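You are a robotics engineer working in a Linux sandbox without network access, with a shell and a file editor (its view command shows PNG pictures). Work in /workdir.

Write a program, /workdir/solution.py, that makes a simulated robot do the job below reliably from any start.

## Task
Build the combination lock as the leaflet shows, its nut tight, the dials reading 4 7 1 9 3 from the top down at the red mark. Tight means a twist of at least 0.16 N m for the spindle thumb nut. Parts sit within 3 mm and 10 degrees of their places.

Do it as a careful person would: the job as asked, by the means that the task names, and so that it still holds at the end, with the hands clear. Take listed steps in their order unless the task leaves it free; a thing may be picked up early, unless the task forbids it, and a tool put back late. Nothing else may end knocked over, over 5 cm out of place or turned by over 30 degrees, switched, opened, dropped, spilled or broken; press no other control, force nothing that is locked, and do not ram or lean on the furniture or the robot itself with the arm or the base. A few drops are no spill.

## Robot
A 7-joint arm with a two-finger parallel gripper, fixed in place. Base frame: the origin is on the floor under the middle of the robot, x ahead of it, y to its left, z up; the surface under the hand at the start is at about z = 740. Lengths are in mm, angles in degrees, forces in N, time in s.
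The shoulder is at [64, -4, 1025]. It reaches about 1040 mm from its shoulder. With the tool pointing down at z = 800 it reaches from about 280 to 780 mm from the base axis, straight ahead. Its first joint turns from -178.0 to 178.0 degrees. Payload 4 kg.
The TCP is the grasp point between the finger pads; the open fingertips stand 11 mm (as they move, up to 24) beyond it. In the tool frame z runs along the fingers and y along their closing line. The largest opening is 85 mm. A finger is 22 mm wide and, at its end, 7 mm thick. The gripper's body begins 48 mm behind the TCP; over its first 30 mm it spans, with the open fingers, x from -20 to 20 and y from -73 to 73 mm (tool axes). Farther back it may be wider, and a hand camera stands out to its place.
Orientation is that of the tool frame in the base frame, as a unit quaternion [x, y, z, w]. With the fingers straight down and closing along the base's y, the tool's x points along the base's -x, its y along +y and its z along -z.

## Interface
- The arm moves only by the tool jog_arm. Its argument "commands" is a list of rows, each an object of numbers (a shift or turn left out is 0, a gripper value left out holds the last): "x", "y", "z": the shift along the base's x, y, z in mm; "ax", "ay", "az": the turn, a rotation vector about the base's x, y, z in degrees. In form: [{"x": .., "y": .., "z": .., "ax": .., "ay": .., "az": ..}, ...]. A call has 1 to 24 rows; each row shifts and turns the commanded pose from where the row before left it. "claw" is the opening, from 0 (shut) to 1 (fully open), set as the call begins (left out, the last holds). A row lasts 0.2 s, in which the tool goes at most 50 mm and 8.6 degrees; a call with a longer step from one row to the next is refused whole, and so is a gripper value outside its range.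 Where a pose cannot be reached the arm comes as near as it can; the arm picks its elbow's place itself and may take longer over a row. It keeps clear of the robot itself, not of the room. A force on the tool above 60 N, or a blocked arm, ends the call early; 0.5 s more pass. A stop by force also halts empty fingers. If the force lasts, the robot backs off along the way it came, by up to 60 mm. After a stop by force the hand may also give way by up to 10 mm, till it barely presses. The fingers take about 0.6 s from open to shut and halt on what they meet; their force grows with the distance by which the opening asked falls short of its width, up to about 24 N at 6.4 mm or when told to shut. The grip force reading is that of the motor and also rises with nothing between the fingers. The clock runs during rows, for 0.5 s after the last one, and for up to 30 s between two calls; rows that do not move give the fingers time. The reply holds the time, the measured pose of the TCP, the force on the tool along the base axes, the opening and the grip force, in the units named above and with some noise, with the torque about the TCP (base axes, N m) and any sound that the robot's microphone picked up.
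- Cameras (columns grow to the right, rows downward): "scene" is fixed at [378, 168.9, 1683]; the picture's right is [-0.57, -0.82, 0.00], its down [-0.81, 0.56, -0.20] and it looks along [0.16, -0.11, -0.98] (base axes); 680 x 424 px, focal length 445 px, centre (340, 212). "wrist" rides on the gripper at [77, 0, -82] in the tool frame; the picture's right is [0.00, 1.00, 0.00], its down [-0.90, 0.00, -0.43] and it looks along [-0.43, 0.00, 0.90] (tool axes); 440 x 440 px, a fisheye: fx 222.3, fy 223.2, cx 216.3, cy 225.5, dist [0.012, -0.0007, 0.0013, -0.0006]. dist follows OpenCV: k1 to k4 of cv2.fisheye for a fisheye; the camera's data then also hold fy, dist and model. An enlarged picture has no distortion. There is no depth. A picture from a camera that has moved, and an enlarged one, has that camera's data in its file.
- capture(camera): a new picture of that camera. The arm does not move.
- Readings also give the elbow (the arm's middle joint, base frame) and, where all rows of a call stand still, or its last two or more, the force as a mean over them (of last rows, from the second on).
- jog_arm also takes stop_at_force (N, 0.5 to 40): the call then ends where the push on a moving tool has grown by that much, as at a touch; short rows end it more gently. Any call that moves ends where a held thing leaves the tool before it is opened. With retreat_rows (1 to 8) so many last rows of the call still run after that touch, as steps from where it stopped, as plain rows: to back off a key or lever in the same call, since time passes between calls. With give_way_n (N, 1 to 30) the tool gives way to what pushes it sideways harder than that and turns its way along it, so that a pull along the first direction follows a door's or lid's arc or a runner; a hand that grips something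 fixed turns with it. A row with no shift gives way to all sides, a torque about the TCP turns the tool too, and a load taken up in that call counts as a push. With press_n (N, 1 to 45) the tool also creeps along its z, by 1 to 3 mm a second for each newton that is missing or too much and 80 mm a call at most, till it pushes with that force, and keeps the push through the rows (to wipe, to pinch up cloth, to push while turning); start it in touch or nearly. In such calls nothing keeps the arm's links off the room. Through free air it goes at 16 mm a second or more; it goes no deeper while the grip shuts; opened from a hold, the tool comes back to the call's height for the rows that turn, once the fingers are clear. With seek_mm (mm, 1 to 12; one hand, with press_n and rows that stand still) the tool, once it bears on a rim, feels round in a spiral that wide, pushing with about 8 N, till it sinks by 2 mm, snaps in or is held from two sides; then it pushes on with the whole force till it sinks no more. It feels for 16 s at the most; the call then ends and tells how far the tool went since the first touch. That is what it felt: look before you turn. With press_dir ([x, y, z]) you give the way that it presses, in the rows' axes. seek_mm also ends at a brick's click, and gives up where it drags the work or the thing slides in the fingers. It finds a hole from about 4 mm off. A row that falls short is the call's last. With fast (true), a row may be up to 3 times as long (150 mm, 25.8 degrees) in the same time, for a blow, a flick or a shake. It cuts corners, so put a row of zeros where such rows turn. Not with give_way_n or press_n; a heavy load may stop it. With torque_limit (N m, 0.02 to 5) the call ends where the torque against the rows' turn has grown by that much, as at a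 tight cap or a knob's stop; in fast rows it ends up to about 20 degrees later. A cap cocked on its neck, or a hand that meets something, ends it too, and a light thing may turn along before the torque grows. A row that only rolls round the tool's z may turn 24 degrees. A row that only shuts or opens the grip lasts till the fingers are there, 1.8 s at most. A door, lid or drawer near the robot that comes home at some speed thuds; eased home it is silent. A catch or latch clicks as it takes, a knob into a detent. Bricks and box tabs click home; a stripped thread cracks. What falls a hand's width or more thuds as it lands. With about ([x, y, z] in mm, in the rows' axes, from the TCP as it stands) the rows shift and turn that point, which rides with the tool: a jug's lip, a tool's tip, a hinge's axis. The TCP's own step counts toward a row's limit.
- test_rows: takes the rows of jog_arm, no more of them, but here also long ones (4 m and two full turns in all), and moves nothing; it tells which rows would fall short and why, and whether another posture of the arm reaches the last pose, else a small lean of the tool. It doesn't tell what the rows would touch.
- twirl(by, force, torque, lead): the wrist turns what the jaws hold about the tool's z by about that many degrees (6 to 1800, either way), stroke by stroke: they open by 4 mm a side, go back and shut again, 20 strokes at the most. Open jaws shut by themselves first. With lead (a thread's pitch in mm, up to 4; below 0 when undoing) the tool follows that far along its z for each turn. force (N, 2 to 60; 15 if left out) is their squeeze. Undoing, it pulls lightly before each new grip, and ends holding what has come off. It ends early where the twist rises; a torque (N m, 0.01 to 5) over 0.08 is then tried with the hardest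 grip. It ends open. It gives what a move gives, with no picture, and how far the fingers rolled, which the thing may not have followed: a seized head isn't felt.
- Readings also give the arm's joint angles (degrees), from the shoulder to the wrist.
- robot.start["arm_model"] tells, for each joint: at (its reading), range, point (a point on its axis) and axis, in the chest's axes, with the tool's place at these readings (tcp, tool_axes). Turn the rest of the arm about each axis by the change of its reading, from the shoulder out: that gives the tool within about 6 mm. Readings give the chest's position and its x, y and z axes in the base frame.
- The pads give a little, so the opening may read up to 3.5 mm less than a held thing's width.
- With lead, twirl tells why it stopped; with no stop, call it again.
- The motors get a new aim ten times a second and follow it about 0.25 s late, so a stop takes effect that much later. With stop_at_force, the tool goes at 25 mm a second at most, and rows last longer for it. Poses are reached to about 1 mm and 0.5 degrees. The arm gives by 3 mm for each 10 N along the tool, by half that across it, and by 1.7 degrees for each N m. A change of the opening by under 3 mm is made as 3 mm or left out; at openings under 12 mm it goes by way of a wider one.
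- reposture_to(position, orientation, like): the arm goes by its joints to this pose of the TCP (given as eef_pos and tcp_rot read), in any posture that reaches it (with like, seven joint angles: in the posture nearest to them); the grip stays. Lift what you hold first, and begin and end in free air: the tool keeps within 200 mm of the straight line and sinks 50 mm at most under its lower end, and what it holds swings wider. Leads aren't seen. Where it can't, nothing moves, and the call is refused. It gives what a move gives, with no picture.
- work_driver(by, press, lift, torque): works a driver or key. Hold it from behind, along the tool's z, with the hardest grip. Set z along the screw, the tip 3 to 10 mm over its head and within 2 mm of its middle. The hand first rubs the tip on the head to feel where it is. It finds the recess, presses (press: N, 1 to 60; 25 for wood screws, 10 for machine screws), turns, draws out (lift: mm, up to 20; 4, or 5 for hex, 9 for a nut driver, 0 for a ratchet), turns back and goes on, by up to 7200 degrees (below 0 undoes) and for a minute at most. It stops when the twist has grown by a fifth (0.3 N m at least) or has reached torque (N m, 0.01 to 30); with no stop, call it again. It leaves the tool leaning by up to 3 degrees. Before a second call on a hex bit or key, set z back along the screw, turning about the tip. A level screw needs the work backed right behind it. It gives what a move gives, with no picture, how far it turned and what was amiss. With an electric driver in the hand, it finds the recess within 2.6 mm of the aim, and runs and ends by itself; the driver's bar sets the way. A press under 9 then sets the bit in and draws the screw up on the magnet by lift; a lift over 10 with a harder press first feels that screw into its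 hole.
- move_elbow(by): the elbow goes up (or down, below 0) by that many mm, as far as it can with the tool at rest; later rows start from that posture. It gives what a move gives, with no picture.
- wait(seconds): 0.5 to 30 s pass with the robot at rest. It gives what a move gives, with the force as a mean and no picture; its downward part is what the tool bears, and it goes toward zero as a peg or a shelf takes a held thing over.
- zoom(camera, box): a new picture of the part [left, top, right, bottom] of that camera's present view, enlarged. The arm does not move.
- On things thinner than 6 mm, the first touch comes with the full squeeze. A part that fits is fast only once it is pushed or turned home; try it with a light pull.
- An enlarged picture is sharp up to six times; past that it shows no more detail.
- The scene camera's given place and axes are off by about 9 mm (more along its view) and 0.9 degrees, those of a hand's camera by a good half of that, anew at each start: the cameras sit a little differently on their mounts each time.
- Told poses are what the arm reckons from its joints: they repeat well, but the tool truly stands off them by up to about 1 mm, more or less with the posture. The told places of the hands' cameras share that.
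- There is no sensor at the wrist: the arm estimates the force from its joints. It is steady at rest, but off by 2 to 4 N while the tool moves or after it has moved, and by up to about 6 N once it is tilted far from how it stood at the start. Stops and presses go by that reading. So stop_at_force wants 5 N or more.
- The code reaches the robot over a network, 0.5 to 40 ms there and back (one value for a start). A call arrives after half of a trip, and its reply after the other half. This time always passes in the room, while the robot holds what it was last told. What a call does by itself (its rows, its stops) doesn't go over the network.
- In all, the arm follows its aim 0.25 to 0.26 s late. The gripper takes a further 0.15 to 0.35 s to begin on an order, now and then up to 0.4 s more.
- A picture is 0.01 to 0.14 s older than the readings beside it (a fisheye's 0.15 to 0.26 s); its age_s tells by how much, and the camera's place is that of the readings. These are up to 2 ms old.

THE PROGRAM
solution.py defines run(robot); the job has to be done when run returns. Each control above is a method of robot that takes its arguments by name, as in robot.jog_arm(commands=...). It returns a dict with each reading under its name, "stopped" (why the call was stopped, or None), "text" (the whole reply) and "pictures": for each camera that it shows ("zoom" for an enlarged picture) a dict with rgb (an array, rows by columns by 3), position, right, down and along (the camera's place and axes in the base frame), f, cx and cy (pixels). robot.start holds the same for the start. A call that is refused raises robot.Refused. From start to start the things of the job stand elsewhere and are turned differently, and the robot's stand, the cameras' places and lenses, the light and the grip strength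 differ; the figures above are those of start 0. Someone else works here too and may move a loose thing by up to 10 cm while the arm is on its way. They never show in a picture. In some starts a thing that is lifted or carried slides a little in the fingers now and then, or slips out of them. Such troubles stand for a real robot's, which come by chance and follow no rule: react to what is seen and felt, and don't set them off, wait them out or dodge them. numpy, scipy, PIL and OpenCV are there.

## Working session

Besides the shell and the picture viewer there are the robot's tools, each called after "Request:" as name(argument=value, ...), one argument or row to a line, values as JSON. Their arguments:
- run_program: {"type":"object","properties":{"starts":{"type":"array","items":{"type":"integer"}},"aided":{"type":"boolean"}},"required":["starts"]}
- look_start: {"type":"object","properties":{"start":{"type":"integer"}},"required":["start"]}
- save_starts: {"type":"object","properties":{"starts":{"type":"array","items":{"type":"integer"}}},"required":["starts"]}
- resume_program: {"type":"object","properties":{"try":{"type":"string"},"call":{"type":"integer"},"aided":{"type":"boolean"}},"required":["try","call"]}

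Start 0 reads:
clock: 0.0
eef_pos: [331.9, 317.9, 1014.7]
tcp_rot: [-0.001, 1.0, 0.0, 0.001]
contact_force: [0.0, 0.0, 0.0]
torque: [0.0, 0.0, 0.0]
grip_width: 85.1
grip_force: 0.0
joint angles: [49.0, 16.8, -0.4, 92.4, 0.2, 70.7, 130.6]
elbow: [144.1, 88.1, 1428.0]
chest position: [0.1, 0.0, 1024.9]
chest axes: [[1.0, 0.0004, 0.0], [-0.0004, 1.0, 0.0], [0.0, 0.0, 1.0]]
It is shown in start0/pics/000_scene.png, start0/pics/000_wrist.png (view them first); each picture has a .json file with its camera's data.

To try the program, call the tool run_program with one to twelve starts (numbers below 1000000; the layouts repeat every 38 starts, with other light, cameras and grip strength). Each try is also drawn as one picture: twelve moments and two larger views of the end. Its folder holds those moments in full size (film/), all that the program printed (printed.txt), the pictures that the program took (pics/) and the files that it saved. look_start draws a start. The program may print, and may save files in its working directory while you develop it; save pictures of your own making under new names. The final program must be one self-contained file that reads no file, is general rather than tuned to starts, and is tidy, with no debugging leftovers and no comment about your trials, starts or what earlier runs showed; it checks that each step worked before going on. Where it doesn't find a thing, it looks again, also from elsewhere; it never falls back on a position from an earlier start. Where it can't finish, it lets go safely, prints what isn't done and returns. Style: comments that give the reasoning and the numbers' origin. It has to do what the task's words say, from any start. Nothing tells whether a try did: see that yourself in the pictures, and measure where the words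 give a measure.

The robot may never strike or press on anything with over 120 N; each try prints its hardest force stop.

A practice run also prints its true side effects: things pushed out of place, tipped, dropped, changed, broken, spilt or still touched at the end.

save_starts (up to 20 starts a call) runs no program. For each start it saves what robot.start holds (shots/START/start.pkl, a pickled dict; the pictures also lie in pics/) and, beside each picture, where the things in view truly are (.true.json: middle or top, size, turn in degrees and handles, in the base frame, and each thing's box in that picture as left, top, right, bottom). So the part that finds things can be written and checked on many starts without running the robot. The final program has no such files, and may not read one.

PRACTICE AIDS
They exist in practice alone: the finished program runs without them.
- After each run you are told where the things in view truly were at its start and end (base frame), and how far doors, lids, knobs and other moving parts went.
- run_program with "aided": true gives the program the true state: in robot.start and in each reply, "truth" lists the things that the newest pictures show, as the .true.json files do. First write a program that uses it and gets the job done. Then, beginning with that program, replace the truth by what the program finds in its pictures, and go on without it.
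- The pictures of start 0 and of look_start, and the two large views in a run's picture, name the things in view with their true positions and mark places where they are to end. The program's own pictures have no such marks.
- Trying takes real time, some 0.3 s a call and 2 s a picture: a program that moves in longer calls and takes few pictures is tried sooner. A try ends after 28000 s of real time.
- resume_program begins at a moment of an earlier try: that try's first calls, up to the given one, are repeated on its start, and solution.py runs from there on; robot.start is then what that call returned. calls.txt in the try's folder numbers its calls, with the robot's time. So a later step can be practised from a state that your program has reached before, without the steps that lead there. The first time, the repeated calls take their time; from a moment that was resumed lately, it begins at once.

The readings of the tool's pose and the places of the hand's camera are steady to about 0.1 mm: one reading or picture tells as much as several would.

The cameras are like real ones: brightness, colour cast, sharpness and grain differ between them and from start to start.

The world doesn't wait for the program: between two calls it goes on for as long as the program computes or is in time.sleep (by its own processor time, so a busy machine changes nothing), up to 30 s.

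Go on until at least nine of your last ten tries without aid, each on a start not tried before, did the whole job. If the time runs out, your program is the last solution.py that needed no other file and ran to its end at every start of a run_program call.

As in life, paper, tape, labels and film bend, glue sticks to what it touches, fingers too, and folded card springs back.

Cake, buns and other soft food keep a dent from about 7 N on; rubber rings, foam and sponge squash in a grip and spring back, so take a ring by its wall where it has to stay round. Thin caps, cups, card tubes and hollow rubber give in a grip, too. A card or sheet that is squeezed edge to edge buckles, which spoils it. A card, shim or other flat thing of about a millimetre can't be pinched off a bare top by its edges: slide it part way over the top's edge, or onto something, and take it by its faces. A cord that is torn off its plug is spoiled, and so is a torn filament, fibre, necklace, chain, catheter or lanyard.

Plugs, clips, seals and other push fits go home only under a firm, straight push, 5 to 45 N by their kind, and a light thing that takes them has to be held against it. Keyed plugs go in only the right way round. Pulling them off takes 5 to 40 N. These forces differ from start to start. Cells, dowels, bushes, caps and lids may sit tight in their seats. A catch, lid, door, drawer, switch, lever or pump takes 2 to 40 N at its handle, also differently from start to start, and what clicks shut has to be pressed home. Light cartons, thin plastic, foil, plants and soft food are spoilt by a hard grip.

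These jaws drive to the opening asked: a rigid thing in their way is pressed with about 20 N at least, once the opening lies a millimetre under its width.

```bash
cd /workdir; ls -laR . | head -50; cat start0/pics/*.json; nproc; python3 -V; python3 -c "import cv2, scipy, numpy; print(cv2.__version__, scipy.__version__, numpy.__version__)"
```

```text
.:
total 16
drwxr-xr-x  4 agent agent 4096 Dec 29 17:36 .
drwxr-xr-x 22 root  root  4096 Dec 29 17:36 ..
drwxr-xr-x  2 agent agent 4096 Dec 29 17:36 pics
drwxr-xr-x  3 agent agent 4096 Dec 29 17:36 start0

./pics:
total 8
drwxr-xr-x 2 agent agent 4096 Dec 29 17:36 .
drwxr-xr-x 4 agent agent 4096 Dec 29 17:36 ..

./start0:
total 12
drwxr-xr-x 3 agent agent 4096 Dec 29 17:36 .
drwxr-xr-x 4 agent agent 4096 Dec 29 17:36 ..
drwxr-xr-x 2 agent agent 4096 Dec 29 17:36 pics

./start0/pics:
total 756
drwxr-xr-x 2 agent agent   4096 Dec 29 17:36 .
drwxr-xr-x 3 agent agent   4096 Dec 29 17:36 ..
-rw-r--r-- 1 agent agent    197 Jan  1  1970 000_scene.json
-rw-r--r-- 1 agent agent 519730 Jan  1  1970 000_scene.png
-rw-r--r-- 1 agent agent    267 Jan  1  1970 000_wrist.json
-rw-r--r-- 1 agent agent 235970 Jan  1  1970 000_wrist.png
{"position": [378.0, 168.9, 1683.0], "right": [-0.5673, -0.8235, 0.0], "down": [-0.8069, 0.5559, -0.1998], "along": [0.1645, -0.1133, -0.9798], "f": 445.0, "cx": 340.0, "cy": 212.0, "age_s": 0.043}{"position": [254.3, 317.6, 1096.0], "right": [-0.0013, 1.0, 0.0011], "down": [0.9019, 0.0008, 0.432], "along": [0.432, 0.0016, -0.9019], "f": 222.3, "cx": 216.3, "cy": 225.5, "fy": 223.2, "dist": [0.012, -0.0007, 0.0013, -0.0006], "model": "fisheye", "age_s": 0.183}2
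Python 3.13.15
4.12.0 1.16.1 2.3.5
```

View /workdir/start0/pics/000_scene.png

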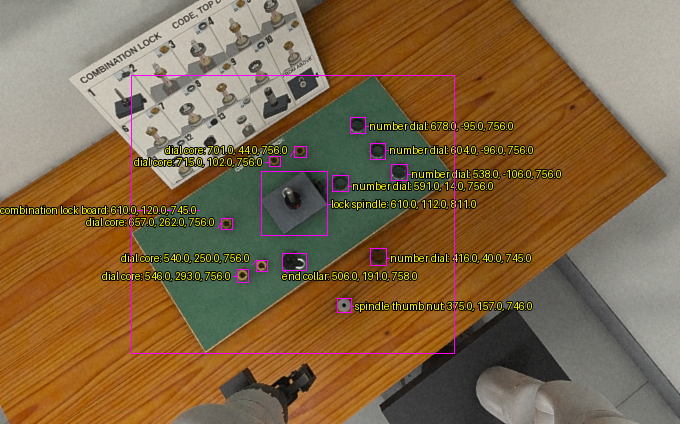

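View /workdir/start0/pics/000_wrist.png

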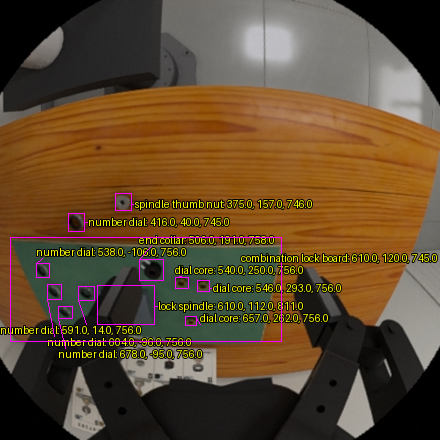

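Request:
save_starts(
  starts=[0,1,2,3,4,5,6,7,8,9,10,11,12,13,14,15,16,17,18,19],
)

```text
shots/0: start.pkl, pics/000_scene.true.json, pics/000_wrist.true.json
shots/1: start.pkl, pics/000_scene.true.json, pics/000_wrist.true.json
shots/2: start.pkl, pics/000_scene.true.json, pics/000_wrist.true.json
shots/3: start.pkl, pics/000_scene.true.json, pics/000_wrist.true.json
shots/4: start.pkl, pics/000_scene.true.json, pics/000_wrist.true.json
shots/5: start.pkl, pics/000_scene.true.json, pics/000_wrist.true.json
shots/6: start.pkl, pics/000_scene.true.json, pics/000_wrist.true.json
shots/7: start.pkl, pics/000_scene.true.json, pics/000_wrist.true.json
shots/8: start.pkl, pics/000_scene.true.json, pics/000_wrist.true.json
shots/9: start.pkl, pics/000_scene.true.json, pics/000_wrist.true.json
shots/10: start.pkl, pics/000_scene.true.json, pics/000_wrist.true.json
shots/11: start.pkl, pics/000_scene.true.json, pics/000_wrist.true.json
shots/12: start.pkl, pics/000_scene.true.json, pics/000_wrist.true.json
shots/13: start.pkl, pics/000_scene.true.json, pics/000_wrist.true.json
shots/14: start.pkl, pics/000_scene.true.json, pics/000_wrist.true.json
shots/15: start.pkl, pics/000_scene.true.json, pics/000_wrist.true.json
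shots/16: start.pkl, pics/000_scene.true.json, pics/000_wrist.true.json
shots/17: start.pkl, pics/000_scene.true.json, pics/000_wrist.true.json
shots/18: start.pkl, pics/000_scene.true.json, pics/000_wrist.true.json
shots/19: start.pkl, pics/000_scene.true.json, pics/000_wrist.true.json
```

```bash
cd /workdir; cat > solution.py <<'EOF'
import numpy as np
def run(robot):
    print({k:v for k,v in robot.start.items() if k not in ('pictures',)})
    for box in ([60,0,340,190],[70,40,170,140],[120,10,220,110],[170,0,270,100],[230,0,330,100],[110,95,210,195],[170,70,270,170],[230,40,330,140],[250,160,340,250],[320,110,420,210],[220,230,320,300],[320,240,400,320]):
        r = robot.zoom(camera='scene', box=box)
        print(r['text'], r['pictures']['zoom']['rgb'].shape)
EOF
```

```text
(no output)
```

Request:
run_program(
  starts=[0],
  aided=true,
)

```text
start 0: the program ran to its end; ended at 0 s after 12 calls; force stops 0; side effects: none; picture: runs/002_start0/film.png
truly, at the start (base frame, mm): dial core middle [540.0, 250.0, 756.0], turned -70.0 degrees; number dial middle [416.0, 40.0, 745.0], turned -109.0 degrees; dial core middle [546.0, 293.0, 756.0], turned -26.0 degrees; number dial middle [538.0, -106.0, 756.0], turned -70.0 degrees; dial core middle [701.0, 44.0, 756.0], turned -136.0 degrees; number dial middle [591.0, 14.0, 756.0], turned 74.0 degrees; dial core middle [657.0, 262.0, 756.0], turned -67.0 degrees; number dial middle [604.0, -96.0, 756.0], turned -65.0 degrees; dial core middle [715.0, 102.0, 756.0], turned 114.0 degrees; number dial middle [678.0, -95.0, 756.0], turned 152.0 degrees; end collar middle [506.0, 191.0, 758.0], turned 135.0 degrees; spindle thumb nut middle [375.0, 157.0, 746.0], turned -4.0 degrees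; lock spindle middle [610.0, 112.0, 811.0], turned -90.0 degrees; combination lock board middle [610.0, 120.0, 745.0], turned -90.0 degrees
truly, at the end (base frame, mm): dial core middle [540.0, 250.0, 756.0], turned -70.0 degrees; number dial middle [416.0, 40.0, 745.0], turned -109.0 degrees; dial core middle [546.0, 293.0, 756.0], turned -26.0 degrees; number dial middle [538.0, -106.0, 756.0], turned -70.0 degrees; dial core middle [701.0, 44.0, 756.0], turned -136.0 degrees; number dial middle [591.0, 14.0, 756.0], turned 74.0 degrees; dial core middle [657.0, 262.0, 756.0], turned -67.0 degrees; number dial middle [604.0, -96.0, 756.0], turned -65.0 degrees; dial core middle [715.0, 102.0, 756.0], turned 114.0 degrees; number dial middle [678.0, -95.0, 756.0], turned 152.0 degrees; end collar middle [506.0, 191.0, 758.0], turned 135.0 degrees; spindle thumb nut middle [375.0, 157.0, 746.0], turned -4.0 degrees; lock spindle middle [610.0, 112.0, 811.0], turned -90.0 degrees; combination lock board middle [610.0, 120.0, 745.0], turned -90.0 degrees
'tilt': 0, 'foot_top_z': [751.0, 761.0]}, {'name': 'number dial', 'centre': [604.0, -96.0, 756.0], 'size': [34.0, 32.0, 10.0], 'yaw': -65.0, 'tilt': 0, 'foot_top_z': [751.0, 761.0]}, {'name': 'dial core', 'centre': [715.0, 102.0, 756.0], 'size': [25.0, 21.0, 10.0], 'yaw': 114.0, 'tilt': 0, 'foot_top_z': [751.0, 761.0]}, {'name': 'number dial', 'centre': [678.0, -95.0, 756.0], 'size': [34.0, 32.0, 10.0], 'yaw': 152.0, 'tilt': 0, 'foot_top_z': [751.0, 761.0]}, {'name': 'end collar', 'centre': [506.0, 191.0, 758.0], 'size': [34.0, 51.0, 14.0], 'yaw': 135.0, 'tilt': 0, 'foot_top_z': [751.0, 765.0]}, {'name': 'spindle thumb nut', 'centre': [375.0, 157.0, 746.0], 'size': [28.0, 28.0, 13.0], 'yaw': -4.0, 'tilt': 0, 'foot_top_z':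 [740.0, 753.0]}, {'name': 'lock spindle', 'centre': [610.0, 112.0, 811.0], 'size': [126.0, 90.0, 121.0], 'yaw': -90.0, 'tilt': 0, 'foot_top_z': [751.0, 872.0]}, {'name': 'combination lock board', 'centre': [610.0, 120.0, 745.0], 'size': [640.0, 300.0, 11.0], 'yaw': -90.0, 'tilt': 0, 'foot_top_z': [740.0, 751.0]}], 'arm_model': {'at': [48.97, 16.79, -0.44, 92.44, 0.22, 70.74, 130.61], 'range': [[-175.0, 175.0], [-126.0, 126.0], [-175.0, 175.0], [2.0, 145.0], [-175.0, 175.0], [-117.0, 117.0], [-175.0, 175.0]], 'point': [[60.0, 0.0, -128.4], [64.1, -3.5, 0.0], [108.7, 38.1, 201.4], [143.8, 88.1, 402.8], [266.9, 241.8, 334.2], [331.8, 317.9, 299.3], [331.9, 317.9, 131.9]], 'axis': [[0.0, 0.0, 1.0], [-0.7544, 0.6564, 0.0], [-0.1896, -0.2179, -0.9574], [-0.7592, 0.6508, 0.0022], [-0.6139, -0.7174, 0.3293], [-0.7601, 0.6498, -0.0014], [-0.0015, 0.0005, 1.0]], 'slides': [False, False, False, False, False, False, False], 'tcp': [332.1, 317.8, -10.2], 'tool_axes': [[-1.0, -0.0014, -0.0015], [-0.0014, 1.0, -0.0005], [0.0015, -0.0005, -1.0]]}}
2.23 times; it has an f, cx and cy of its own (424, 680, 3)
4.24 times; it has an f, cx and cy of its own (424, 680, 3)
4.24 times; it has an f, cx and cy of its own (424, 680, 3)
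4.24 times; it has an f, cx and cy of its own (424, 680, 3)
4.24 times; it has an f, cx and cy of its own (424, 680, 3)
4.24 times; it has an f, cx and cy of its own (424, 680, 3)
4.24 times; it has an f, cx and cy of its own (424, 680, 3)
4.24 times; it has an f, cx and cy of its own (424, 680, 3)
4.71 times; it has an f, cx and cy of its own (424, 680, 3)
4.24 times; it has an f, cx and cy of its own (424, 680, 3)
6.06 times; it has an f, cx and cy of its own (424, 680, 3)
5.30 times; it has an f, cx and cy of its own (424, 680, 3)
```

```bash
cd /workdir; ls runs/002_start0 runs/002_start0/*; cat runs/002_start0/calls.txt; head -c 2500 runs/002_start0/printed.txt; cat shots/0/pics/000_scene.true.json; ls shots/0/pics
```

```text
runs/002_start0/calls.txt
runs/002_start0/film.png
runs/002_start0/printed.txt
runs/002_start0/solution.py

runs/002_start0:
calls.txt
film
film.png
pics
printed.txt
solution.py

runs/002_start0/film:
00_0s.png
01_0s.png
02_0s.png
03_0s.png
04_0s.png
05_0s.png
06_0s.png
07_0s.png
08_0s.png
09_0s.png
10_0s.png
11_0s.png

runs/002_start0/pics:
000_scene.json
000_scene.png
000_wrist.json
000_wrist.png
001_zoom.json
001_zoom.png
002_zoom.json
002_zoom.png
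003_zoom.json
003_zoom.png
004_zoom.json
004_zoom.png
005_zoom.json
005_zoom.png
006_zoom.json
006_zoom.png
007_zoom.json
007_zoom.png
008_zoom.json
008_zoom.png
009_zoom.json
009_zoom.png
010_zoom.json
010_zoom.png
011_zoom.json
011_zoom.png
012_zoom.json
012_zoom.png
1 0.0 s zoom
2 0.1 s zoom
3 0.1 s zoom
4 0.1 s zoom
5 0.1 s zoom
6 0.1 s zoom
7 0.1 s zoom
8 0.1 s zoom
9 0.2 s zoom
10 0.2 s zoom
11 0.2 s zoom
12 0.2 s zoom
{'stopped': None, 'text': 'clock: 0.0\neef_pos: [331.9, 317.9, 1014.7]\ntcp_rot: [-0.001, 1.0, 0.0, 0.001]\ncontact_force: [0.0, 0.0, 0.0]\ntorque: [0.0, 0.0, 0.0]\ngrip_width: 85.1\ngrip_force: 0.0\njoint angles: [49.0, 16.8, -0.4, 92.4, 0.2, 70.7, 130.6]\nelbow: [144.1, 88.1, 1428.0]\nchest position: [0.1, 0.0, 1024.9]\nchest axes: [[1.0, 0.0004, 0.0], [-0.0004, 1.0, 0.0], [0.0, 0.0, 1.0]]', 'clock': 0.0, 'eef_pos': [331.9, 317.9, 1014.7], 'tcp_rot': [-0.001, 1.0, 0.0, 0.001], 'contact_force': [0.0, 0.0, 0.0], 'torque': [0.0, 0.0, 0.0], 'grip_width': 85.1, 'grip_force': 0.0, 'joint angles': [49.0, 16.8, -0.4, 92.4, 0.2, 70.7, 130.6], 'elbow': [144.1, 88.1, 1428.0], 'chest position': [0.1, 0.0, 1024.9], 'chest axes': [[1.0, 0.0004, 0.0], [-0.0004, 1.0, 0.0], [0.0, 0.0, 1.0]], 'truth': [{'name': 'dial core', 'centre': [540.0, 250.0, 756.0], 'size': [25.0, 21.0, 10.0], 'yaw': -70.0, 'tilt': 0, 'foot_top_z': [751.0, 761.0]}, {'name': 'number dial', 'centre': [416.0, 40.0, 745.0], 'size': [34.0, 32.0, 10.0], 'yaw': -109.0, 'tilt': 0, 'foot_top_z': [740.0, 750.0]}, {'name': 'dial core', 'centre': [546.0, 293.0, 756.0], 'size': [25.0, 21.0, 10.0], 'yaw': -26.0, 'tilt': 0, 'foot_top_z': [751.0, 761.0]}, {'name': 'number dial', 'centre': [538.0, -106.0, 756.0], 'size': [34.0, 32.0, 10.0], 'yaw': -70.0, 'tilt': 0, 'foot_top_z': [751.0, 761.0]}, {'name': 'dial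 core', 'centre': [701.0, 44.0, 756.0], 'size': [25.0, 21.0, 10.0], 'yaw': -136.0, 'tilt': 0, 'foot_top_z': [751.0, 761.0]}, {'name': 'number dial', 'centre': [591.0, 14.0, 756.0], 'size': [34.0, 32.0, 10.0], 'yaw': 74.0, 'tilt': 0, 'foot_top_z': [751.0, 761.0]}, {'name': 'dial core', 'centre': [657.0, 262.0, 756.0], 'size': [25.0, 21.0, 10.0], 'yaw': -67.0, 'tilt': 0, 'foot_top_z': [751.0, 761.0]}, {'name': 'number dial', 'centre': [604.0, -96.0, 756.0], 'size': [34.0, 32.0, 10.0], 'yaw': -65.0, 'tilt': 0, 'foot_top_z': [751.0, 761.0]}, {'name': 'dial core', 'centre': [715.0, 102.0, 756.0], 'size': [25.0, 21.0, 10.0], 'yaw': 114.0, 'tilt': 0, 'foot_top_z': [751.0, 761.0]}, {'name': 'number dial', 'centre': [678.0, -95.0, 756.0], 'size': [34.0, 32.0, 10.0], 'yaw': 152.0, 'tilt': 0, 'foot_top_z': [751.0, 761.0]}, {'name': 'end collar', 'centre': [506.0, 191.0, 758.0], 'size': [34.0, 51.0, 14.0], 'yaw': 135.0, 'tilt': 0, 'foot_top_z': [751.0, 765.0]}, {'name': 'spindle thumb nut', 'centre': [375.0, 157.0, 746.0], 'size': [28.0, 28.0, 13.0], 'yaw': -4.0, 'tilt': 0, 'foot_top_z': [740.0, 753.0]}, {'name': 'lock sp{"time_s": 0.0, "things": [{"name": "dial core", "centre": [540.0, 250.0, 756.0], "size": [25.0, 21.0, 10.0], "yaw": -70.0, "tilt": 0, "foot_top_z": [751.0, 761.0], "box": [256, 260, 267, 271]}, {"name": "number dial", "centre": [416.0, 40.0, 745.0], "size": [34.0, 32.0, 10.0], "yaw": -109.0, "tilt": 0, "foot_top_z": [740.0, 750.0], "box": [370, 248, 386, 265]}, {"name": "dial core", "centre": [546.0, 293.0, 756.0], "size": [25.0, 21.0, 10.0], "yaw": -26.0, "tilt": 0, "foot_top_z": [751.0, 761.0], "box": [237, 269, 248, 282]}, {"name": "number dial", "centre": [538.0, -106.0, 756.0], "size": [34.0, 32.0, 10.0], "yaw": -70.0, "tilt": 0, "foot_top_z": [751.0, 761.0],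 "box": [391, 164, 407, 180]}, {"name": "dial core", "centre": [701.0, 44.0, 756.0], "size": [25.0, 21.0, 10.0], "yaw": -136.0, "tilt": 0, "foot_top_z": [751.0, 761.0], "box": [294, 146, 306, 157]}, {"name": "number dial", "centre": [591.0, 14.0, 756.0], "size": [34.0, 32.0, 10.0], "yaw": 74.0, "tilt": 0, "foot_top_z": [751.0, 761.0], "box": [332, 175, 348, 191]}, {"name": "dial core", "centre": [657.0, 262.0, 756.0], "size": [25.0, 21.0, 10.0], "yaw": -67.0, "tilt": 0, "foot_top_z": [751.0, 761.0], "box": [221, 218, 232, 229]}, {"name": "number dial", "centre": [604.0, -96.0, 756.0], "size": [34.0, 32.0, 10.0], "yaw": -65.0, "tilt": 0, "foot_top_z": [751.0, 761.0], "box": [370, 143, 385, 159]}, {"name": "dial core", "centre": [715.0, 102.0, 756.0], "size": [25.0, 21.0, 10.0], "yaw": 114.0, "tilt": 0, "foot_top_z": [751.0, 761.0], "box": [269, 156, 280, 166]}, {"name": "number dial", "centre": [678.0, -95.0, 756.0], "size": [34.0, 32.0, 10.0], "yaw": 152.0, "tilt": 0, "foot_top_z": [751.0, 761.0], "box": [350, 117, 365, 133]}, {"name": "end collar", "centre": [506.0, 191.0, 758.0], "size": [34.0, 51.0, 14.0], "yaw": 135.0, "tilt": 0, "foot_top_z": [751.0, 765.0], "box": [282, 253, 306, 270]}, {"name": "spindle thumb nut", "centre": [375.0, 157.0, 746.0], "size": [28.0, 28.0, 13.0], "yaw": -4.0, "tilt": 0, "foot_top_z": [740.0, 753.0], "box": [337, 298, 351, 312]}, {"name": "lock spindle", "centre": [610.0, 112.0, 811.0], "size": [126.0, 90.0, 121.0], "yaw": -90.0, "tilt": 0, "foot_top_z": [751.0, 872.0], "box": [261, 171, 327, 235]}, {"name": "combination lock board", "centre": [610.0, 120.0, 745.0], "size": [640.0, 300.0, 11.0], "yaw": -90.0, "tilt": 0, "foot_top_z": [740.0, 751.0], "box": [131, 75, 454, 353]}]}000_scene.json
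000_scene.png
000_scene.true.json
000_wrist.json
000_wrist.png
000_wrist.true.json
```

View /workdir/runs/002_start0/film.png

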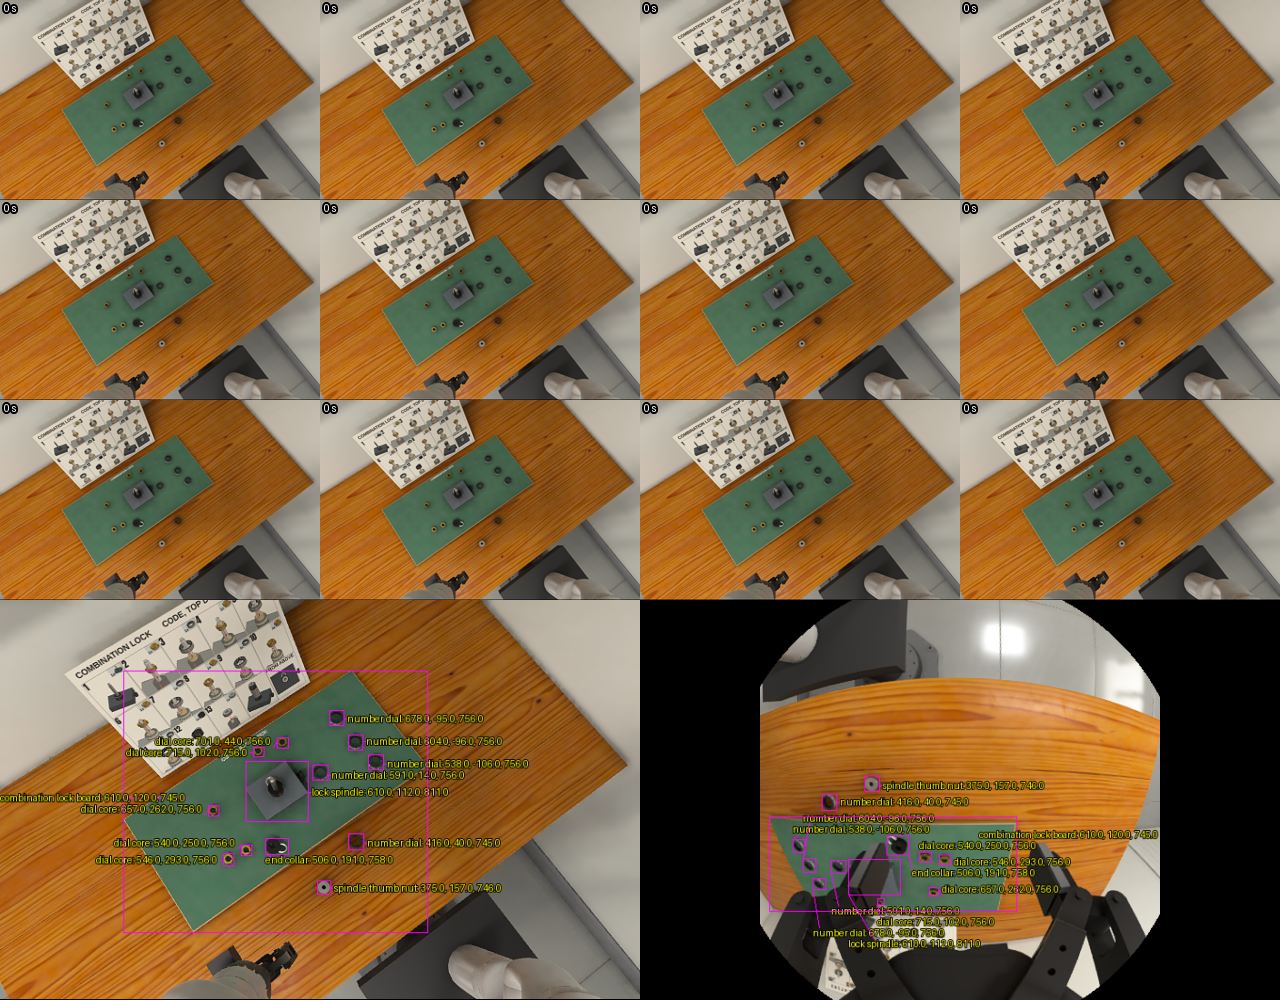

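```bash
cd /workdir; cat > mont.py <<'EOF'
import sys, cv2, numpy as np
def mont(files, out, cols=2, scale=1.0, label=True):
    ims=[]
    for f in files:
        im=cv2.imread(f) if isinstance(f,str) else f
        if scale!=1: im=cv2.resize(im,None,fx=scale,fy=scale,interpolation=cv2.INTER_AREA if scale<1 else cv2.INTER_CUBIC)
        im=im.copy()
        if label and isinstance(f,str): cv2.putText(im,f.split('/')[-1][:-4],(3,14),0,0.45,(0,255,255),1)
        ims.append(im)
    h=max(i.shape[0] for i in ims); w=max(i.shape[1] for i in ims)
    rows=(len(ims)+cols-1)//cols
    M=np.zeros((rows*h,cols*w,3),np.uint8)
    for k,i in enumerate(ims):
        M[(k//cols)*h:(k//cols)*h+i.shape[0],(k%cols)*w:(k%cols)*w+i.shape[1]]=i
    cv2.imwrite(out,M)
if __name__=='__main__':
    mont(sys.argv[4:],sys.argv[1],int(sys.argv[2]),float(sys.argv[3]))
EOF
python3 mont.py /tmp/a.png 2 1 runs/002_start0/pics/00[2-5]_zoom.png; python3 mont.py /tmp/b.png 2 1 runs/002_start0/pics/00[6-9]_zoom.png;  python3 mont.py /tmp/c.png 2 1 runs/002_start0/pics/01[0-2]_zoom.png runs/002_start0/pics/001_zoom.png
```

```text
(no output)
```

View /tmp/a.png

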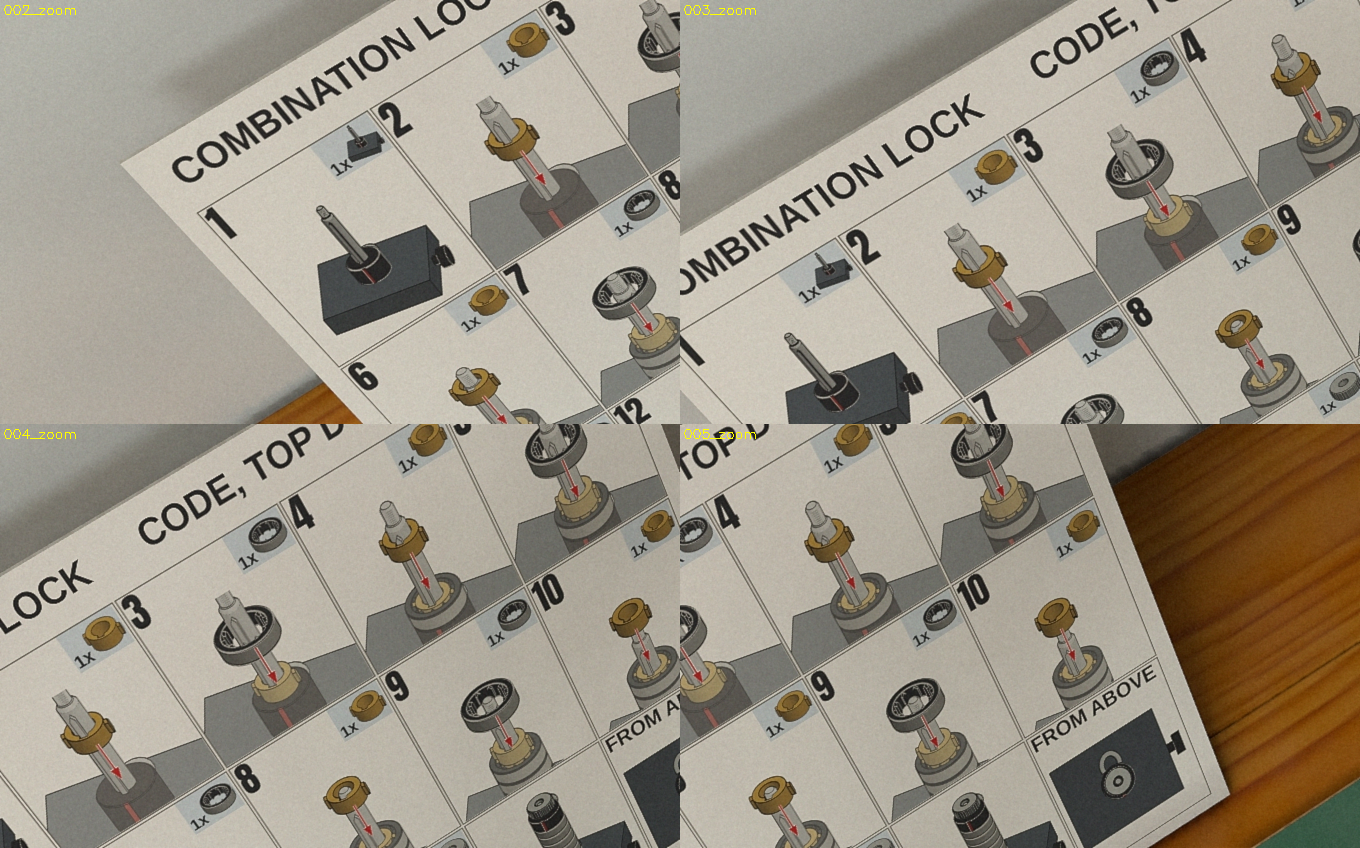

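View /tmp/b.png

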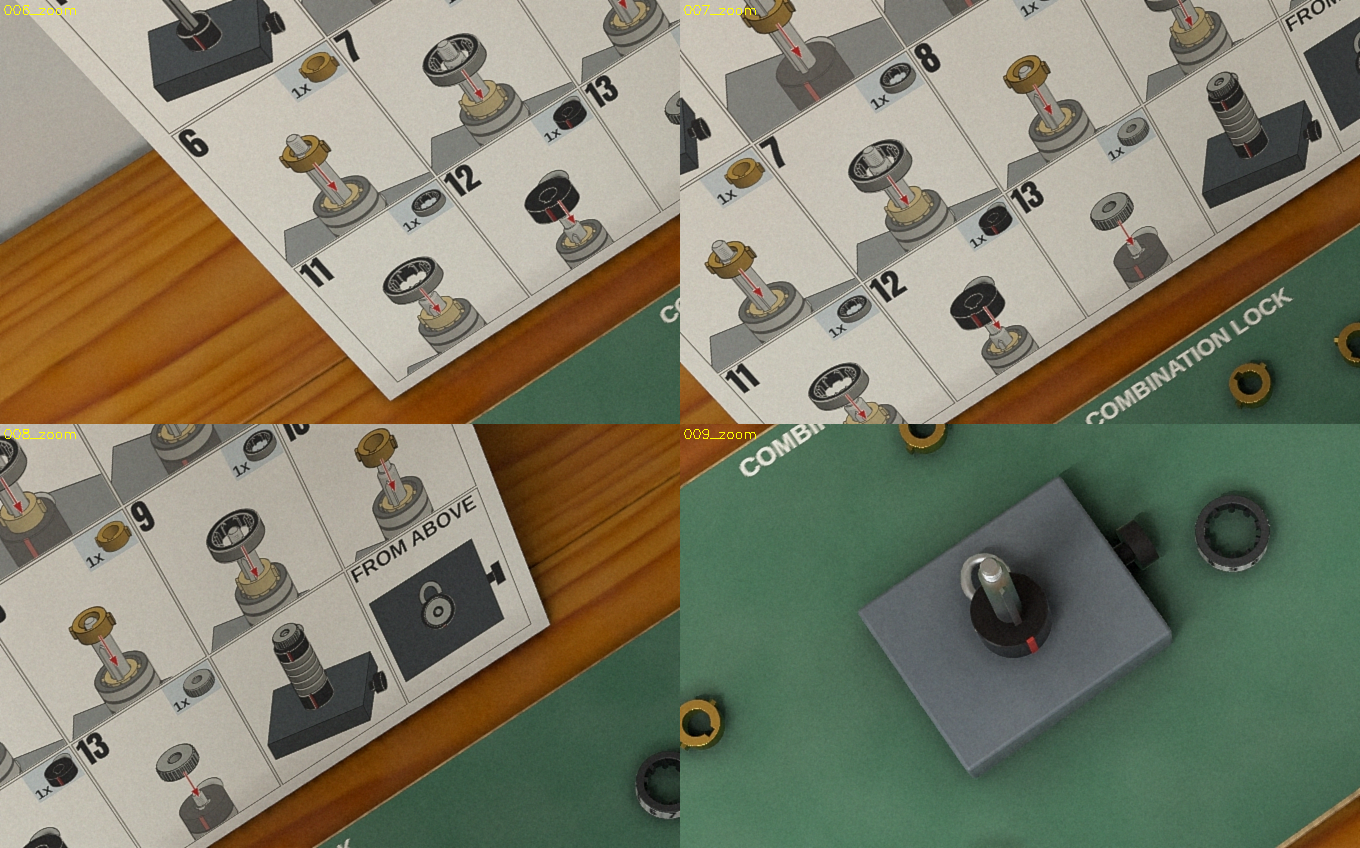

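View /tmp/c.png

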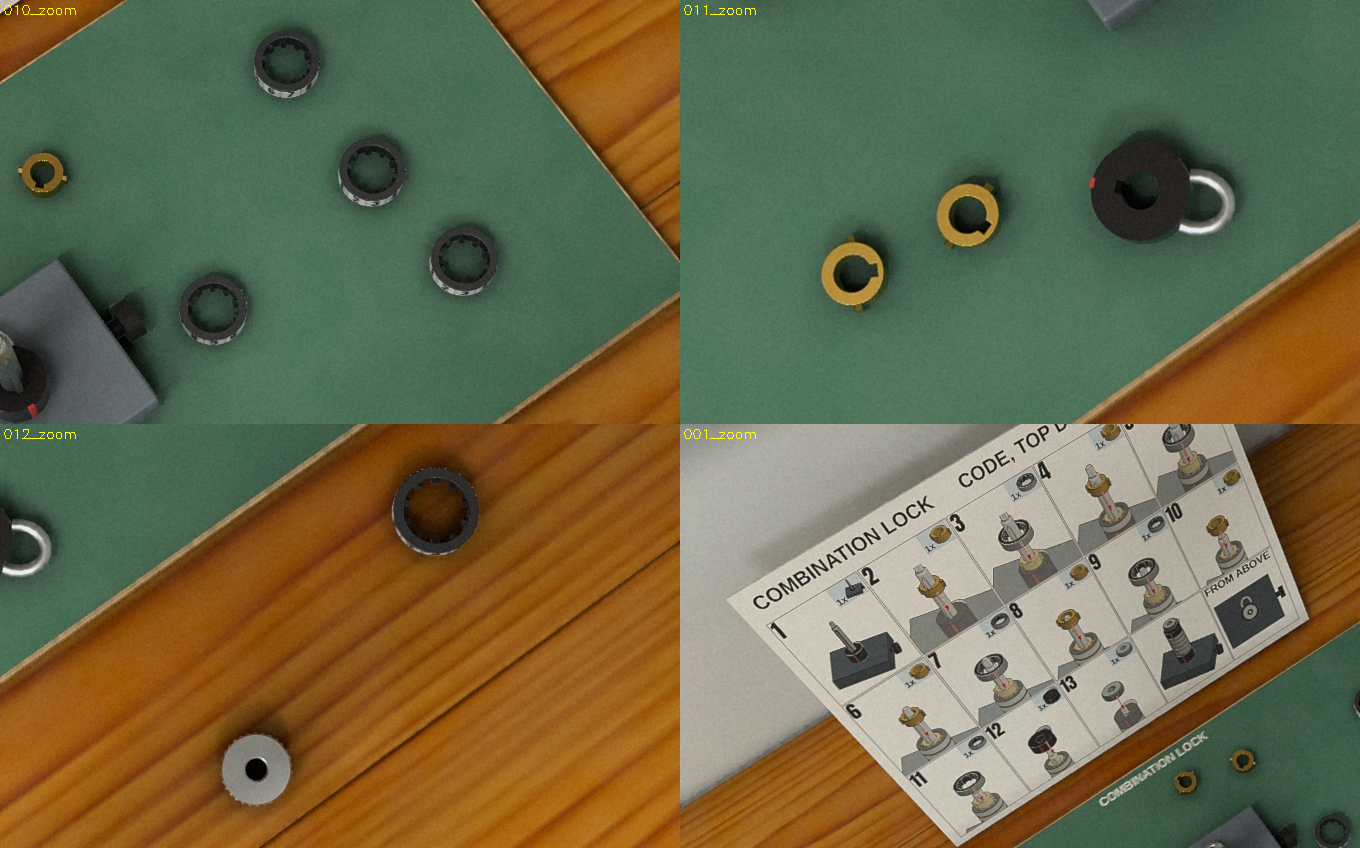

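```bash
cd /workdir; python3 - <<'EOF'
import json,pickle,cv2
from mont import mont
ims=[]
for s in range(20):
    st=pickle.load(open(f'shots/{s}/start.pkl','rb'))
    t=json.load(open(f'shots/{s}/pics/000_scene.true.json'))['things']
    p=st['pictures']['scene']
    print(s, st['eef_pos'], st['chest position'], 'cam',p['position'],p['along'],round(p['f']), [(x['name'][:6],x['centre'],x['yaw']) for x in t if x['name'] in('lock spindle','combination lock board')], len(t), set(x['name'] for x in t)-{'dial core','number dial','end collar','spindle thumb nut','lock spindle','combination lock board'})
    ims.append(cv2.cvtColor(p['rgb'],cv2.COLOR_RGB2BGR))
mont(ims[:12],'/tmp/a.png',3,0.75)
mont(ims[12:],'/tmp/b.png',3,0.75)
EOF
```

```text
0 [331.9, 317.9, 1014.7] [0.1, 0.0, 1024.9] cam [ 378.   168.9 1683. ] [ 0.1645 -0.1133 -0.9798] 445 [('lock s', [610.0, 112.0, 811.0], -90.0), ('combin', [610.0, 120.0, 745.0], -90.0)] 14 set()
1 [444.6, -115.3, 1086.5] [0.2, -0.1, 1024.8] cam [ 193.8  345.1 2009.3] [ 0.319  -0.184  -0.9297] 582 [] 12 set()
2 [457.3, 49.5, 1078.0] [-0.0, 0.1, 1024.9] cam [ 161.6  260.5 2040.3] [ 0.3221 -0.1598 -0.9331] 582 [('lock s', [660.0, 162.0, 811.0], -90.0), ('combin', [660.0, 170.0, 745.0], -90.0)] 14 set()
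3 [458.0, -40.0, 1062.7] [-0.1, 0.1, 1024.7] cam [ 263.6  260.4 1669.7] [ 0.304  -0.1172 -0.9454] 489 [('lock s', [610.0, 212.0, 811.0], -90.0), ('combin', [610.0, 220.0, 745.0], -90.0)] 14 set()
4 [471.4, 79.7, 1085.4] [0.0, 0.0, 1024.8] cam [ 466.4  517.7 1673.3] [ 0.1258 -0.3863 -0.9138] 560 [('lock s', [660.0, 212.0, 811.0], -90.0), ('combin', [660.0, 220.0, 745.0], -90.0)] 14 set()
5 [253.7, 383.8, 1063.9] [-0.0, -0.2, 1025.0] cam [ 193.9  335.7 2022.4] [ 0.3224 -0.194  -0.9265] 582 [] 12 set()
6 [518.7, 59.1, 1048.8] [-0.1, 0.0, 1024.8] cam [ 383.3  390.4 1666.7] [ 0.1475 -0.373  -0.916 ] 555 [('lock s', [610.0, 112.0, 811.0], -90.0), ('combin', [610.0, 120.0, 745.0], -90.0)] 15 {'combination lock leaflet'}
7 [428.8, 292.1, 1099.4] [0.1, -0.1, 1024.8] cam [ 450.3   17.2 1684.1] [ 0.176   0.1849 -0.9669] 414 [('lock s', [710.0, 212.0, 811.0], -90.0)] 13 set()
8 [459.8, 2.0, 1085.5] [-0.0, 0.0, 1024.9] cam [ 349.8  291.6 1685.8] [ 0.2015 -0.2636 -0.9434] 484 [('lock s', [610.0, 112.0, 811.0], -90.0), ('combin', [610.0, 120.0, 745.0], -90.0)] 14 set()
9 [428.3, 35.4, 1107.5] [0.1, 0.0, 1024.8] cam [ 334.8  201.5 1720. ] [ 0.2116 -0.0598 -0.9755] 496 [('lock s', [610.0, 212.0, 811.0], -90.0), ('combin', [610.0, 220.0, 745.0], -90.0)] 14 set()
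10 [454.4, 223.1, 1027.8] [-0.0, 0.0, 1024.8] cam [ 385.4  430.6 1680.4] [ 0.1557 -0.218  -0.9635] 521 [('lock s', [610.0, 262.0, 811.0], -90.0), ('combin', [610.0, 270.0, 745.0], -90.0)] 14 set()
11 [447.9, 102.9, 1076.7] [0.1, -0.1, 1024.8] cam [ 431.3  422.1 1690.3] [ 0.1528 -0.2798 -0.9478] 542 [('lock s', [660.0, 212.0, 811.0], -90.0), ('combin', [660.0, 220.0, 745.0], -90.0)] 14 set()
12 [487.5, -240.0, 1006.9] [-0.1, 0.0, 1024.6] cam [ 267.3  252.2 1680.3] [ 0.2833 -0.2116 -0.9354] 500 [('lock s', [610.0, 112.0, 811.0], -90.0)] 13 set()
13 [452.7, 194.9, 1070.5] [-0.2, -0.1, 1024.4] cam [ 315.   -45.4 1686.2] [ 0.2823  0.1504 -0.9474] 437 [('lock s', [610.0, 212.0, 811.0], -90.0), ('combin', [610.0, 220.0, 745.0], -90.0)] 14 set()
14 [459.1, 22.2, 1024.1] [-0.0, 0.1, 1024.6] cam [ 293.7  236.1 1688.3] [ 0.2722 -0.1796 -0.9453] 479 [('lock s', [610.0, 112.0, 811.0], -90.0), ('combin', [610.0, 120.0, 745.0], -90.0)] 14 set()
15 [415.9, -73.3, 1087.0] [-0.0, 0.1, 1024.8] cam [ 345.5  159.7 1702.4] [ 0.2403  0.1316 -0.9617] 451 [] 12 set()
16 [500.2, -2.4, 1049.4] [0.1, 0.0, 1024.7] cam [ 222.1  873.3 1380.2] [ 0.3574 -0.7094 -0.6074] 550 [('lock s', [610.0, 312.0, 811.0], -90.0)] 13 set()
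17 [459.3, 20.4, 1057.1] [0.0, -0.0, 1024.7] cam [ 295.8  432.3 1783.6] [ 0.2    -0.256  -0.9458] 582 [('lock s', [610.0, 212.0, 811.0], -90.0), ('combin', [610.0, 220.0, 745.0], -90.0)] 14 set()
18 [455.2, 62.4, 1066.8] [0.1, -0.2, 1024.6] cam [ 381.2  358.8 1677.4] [ 0.1561 -0.2025 -0.9668] 506 [('lock s', [610.0, 212.0, 811.0], -90.0), ('combin', [610.0, 220.0, 745.0], -90.0)] 14 set()
19 [444.8, 114.5, 1037.6] [0.0, 0.0, 1024.8] cam [ 414.6 -120.7 1673.1] [ 0.1622  0.2048 -0.9653] 425 [('lock s', [610.0, 112.0, 811.0], -90.0), ('combin', [610.0, 120.0, 745.0], -90.0)] 14 set()
```

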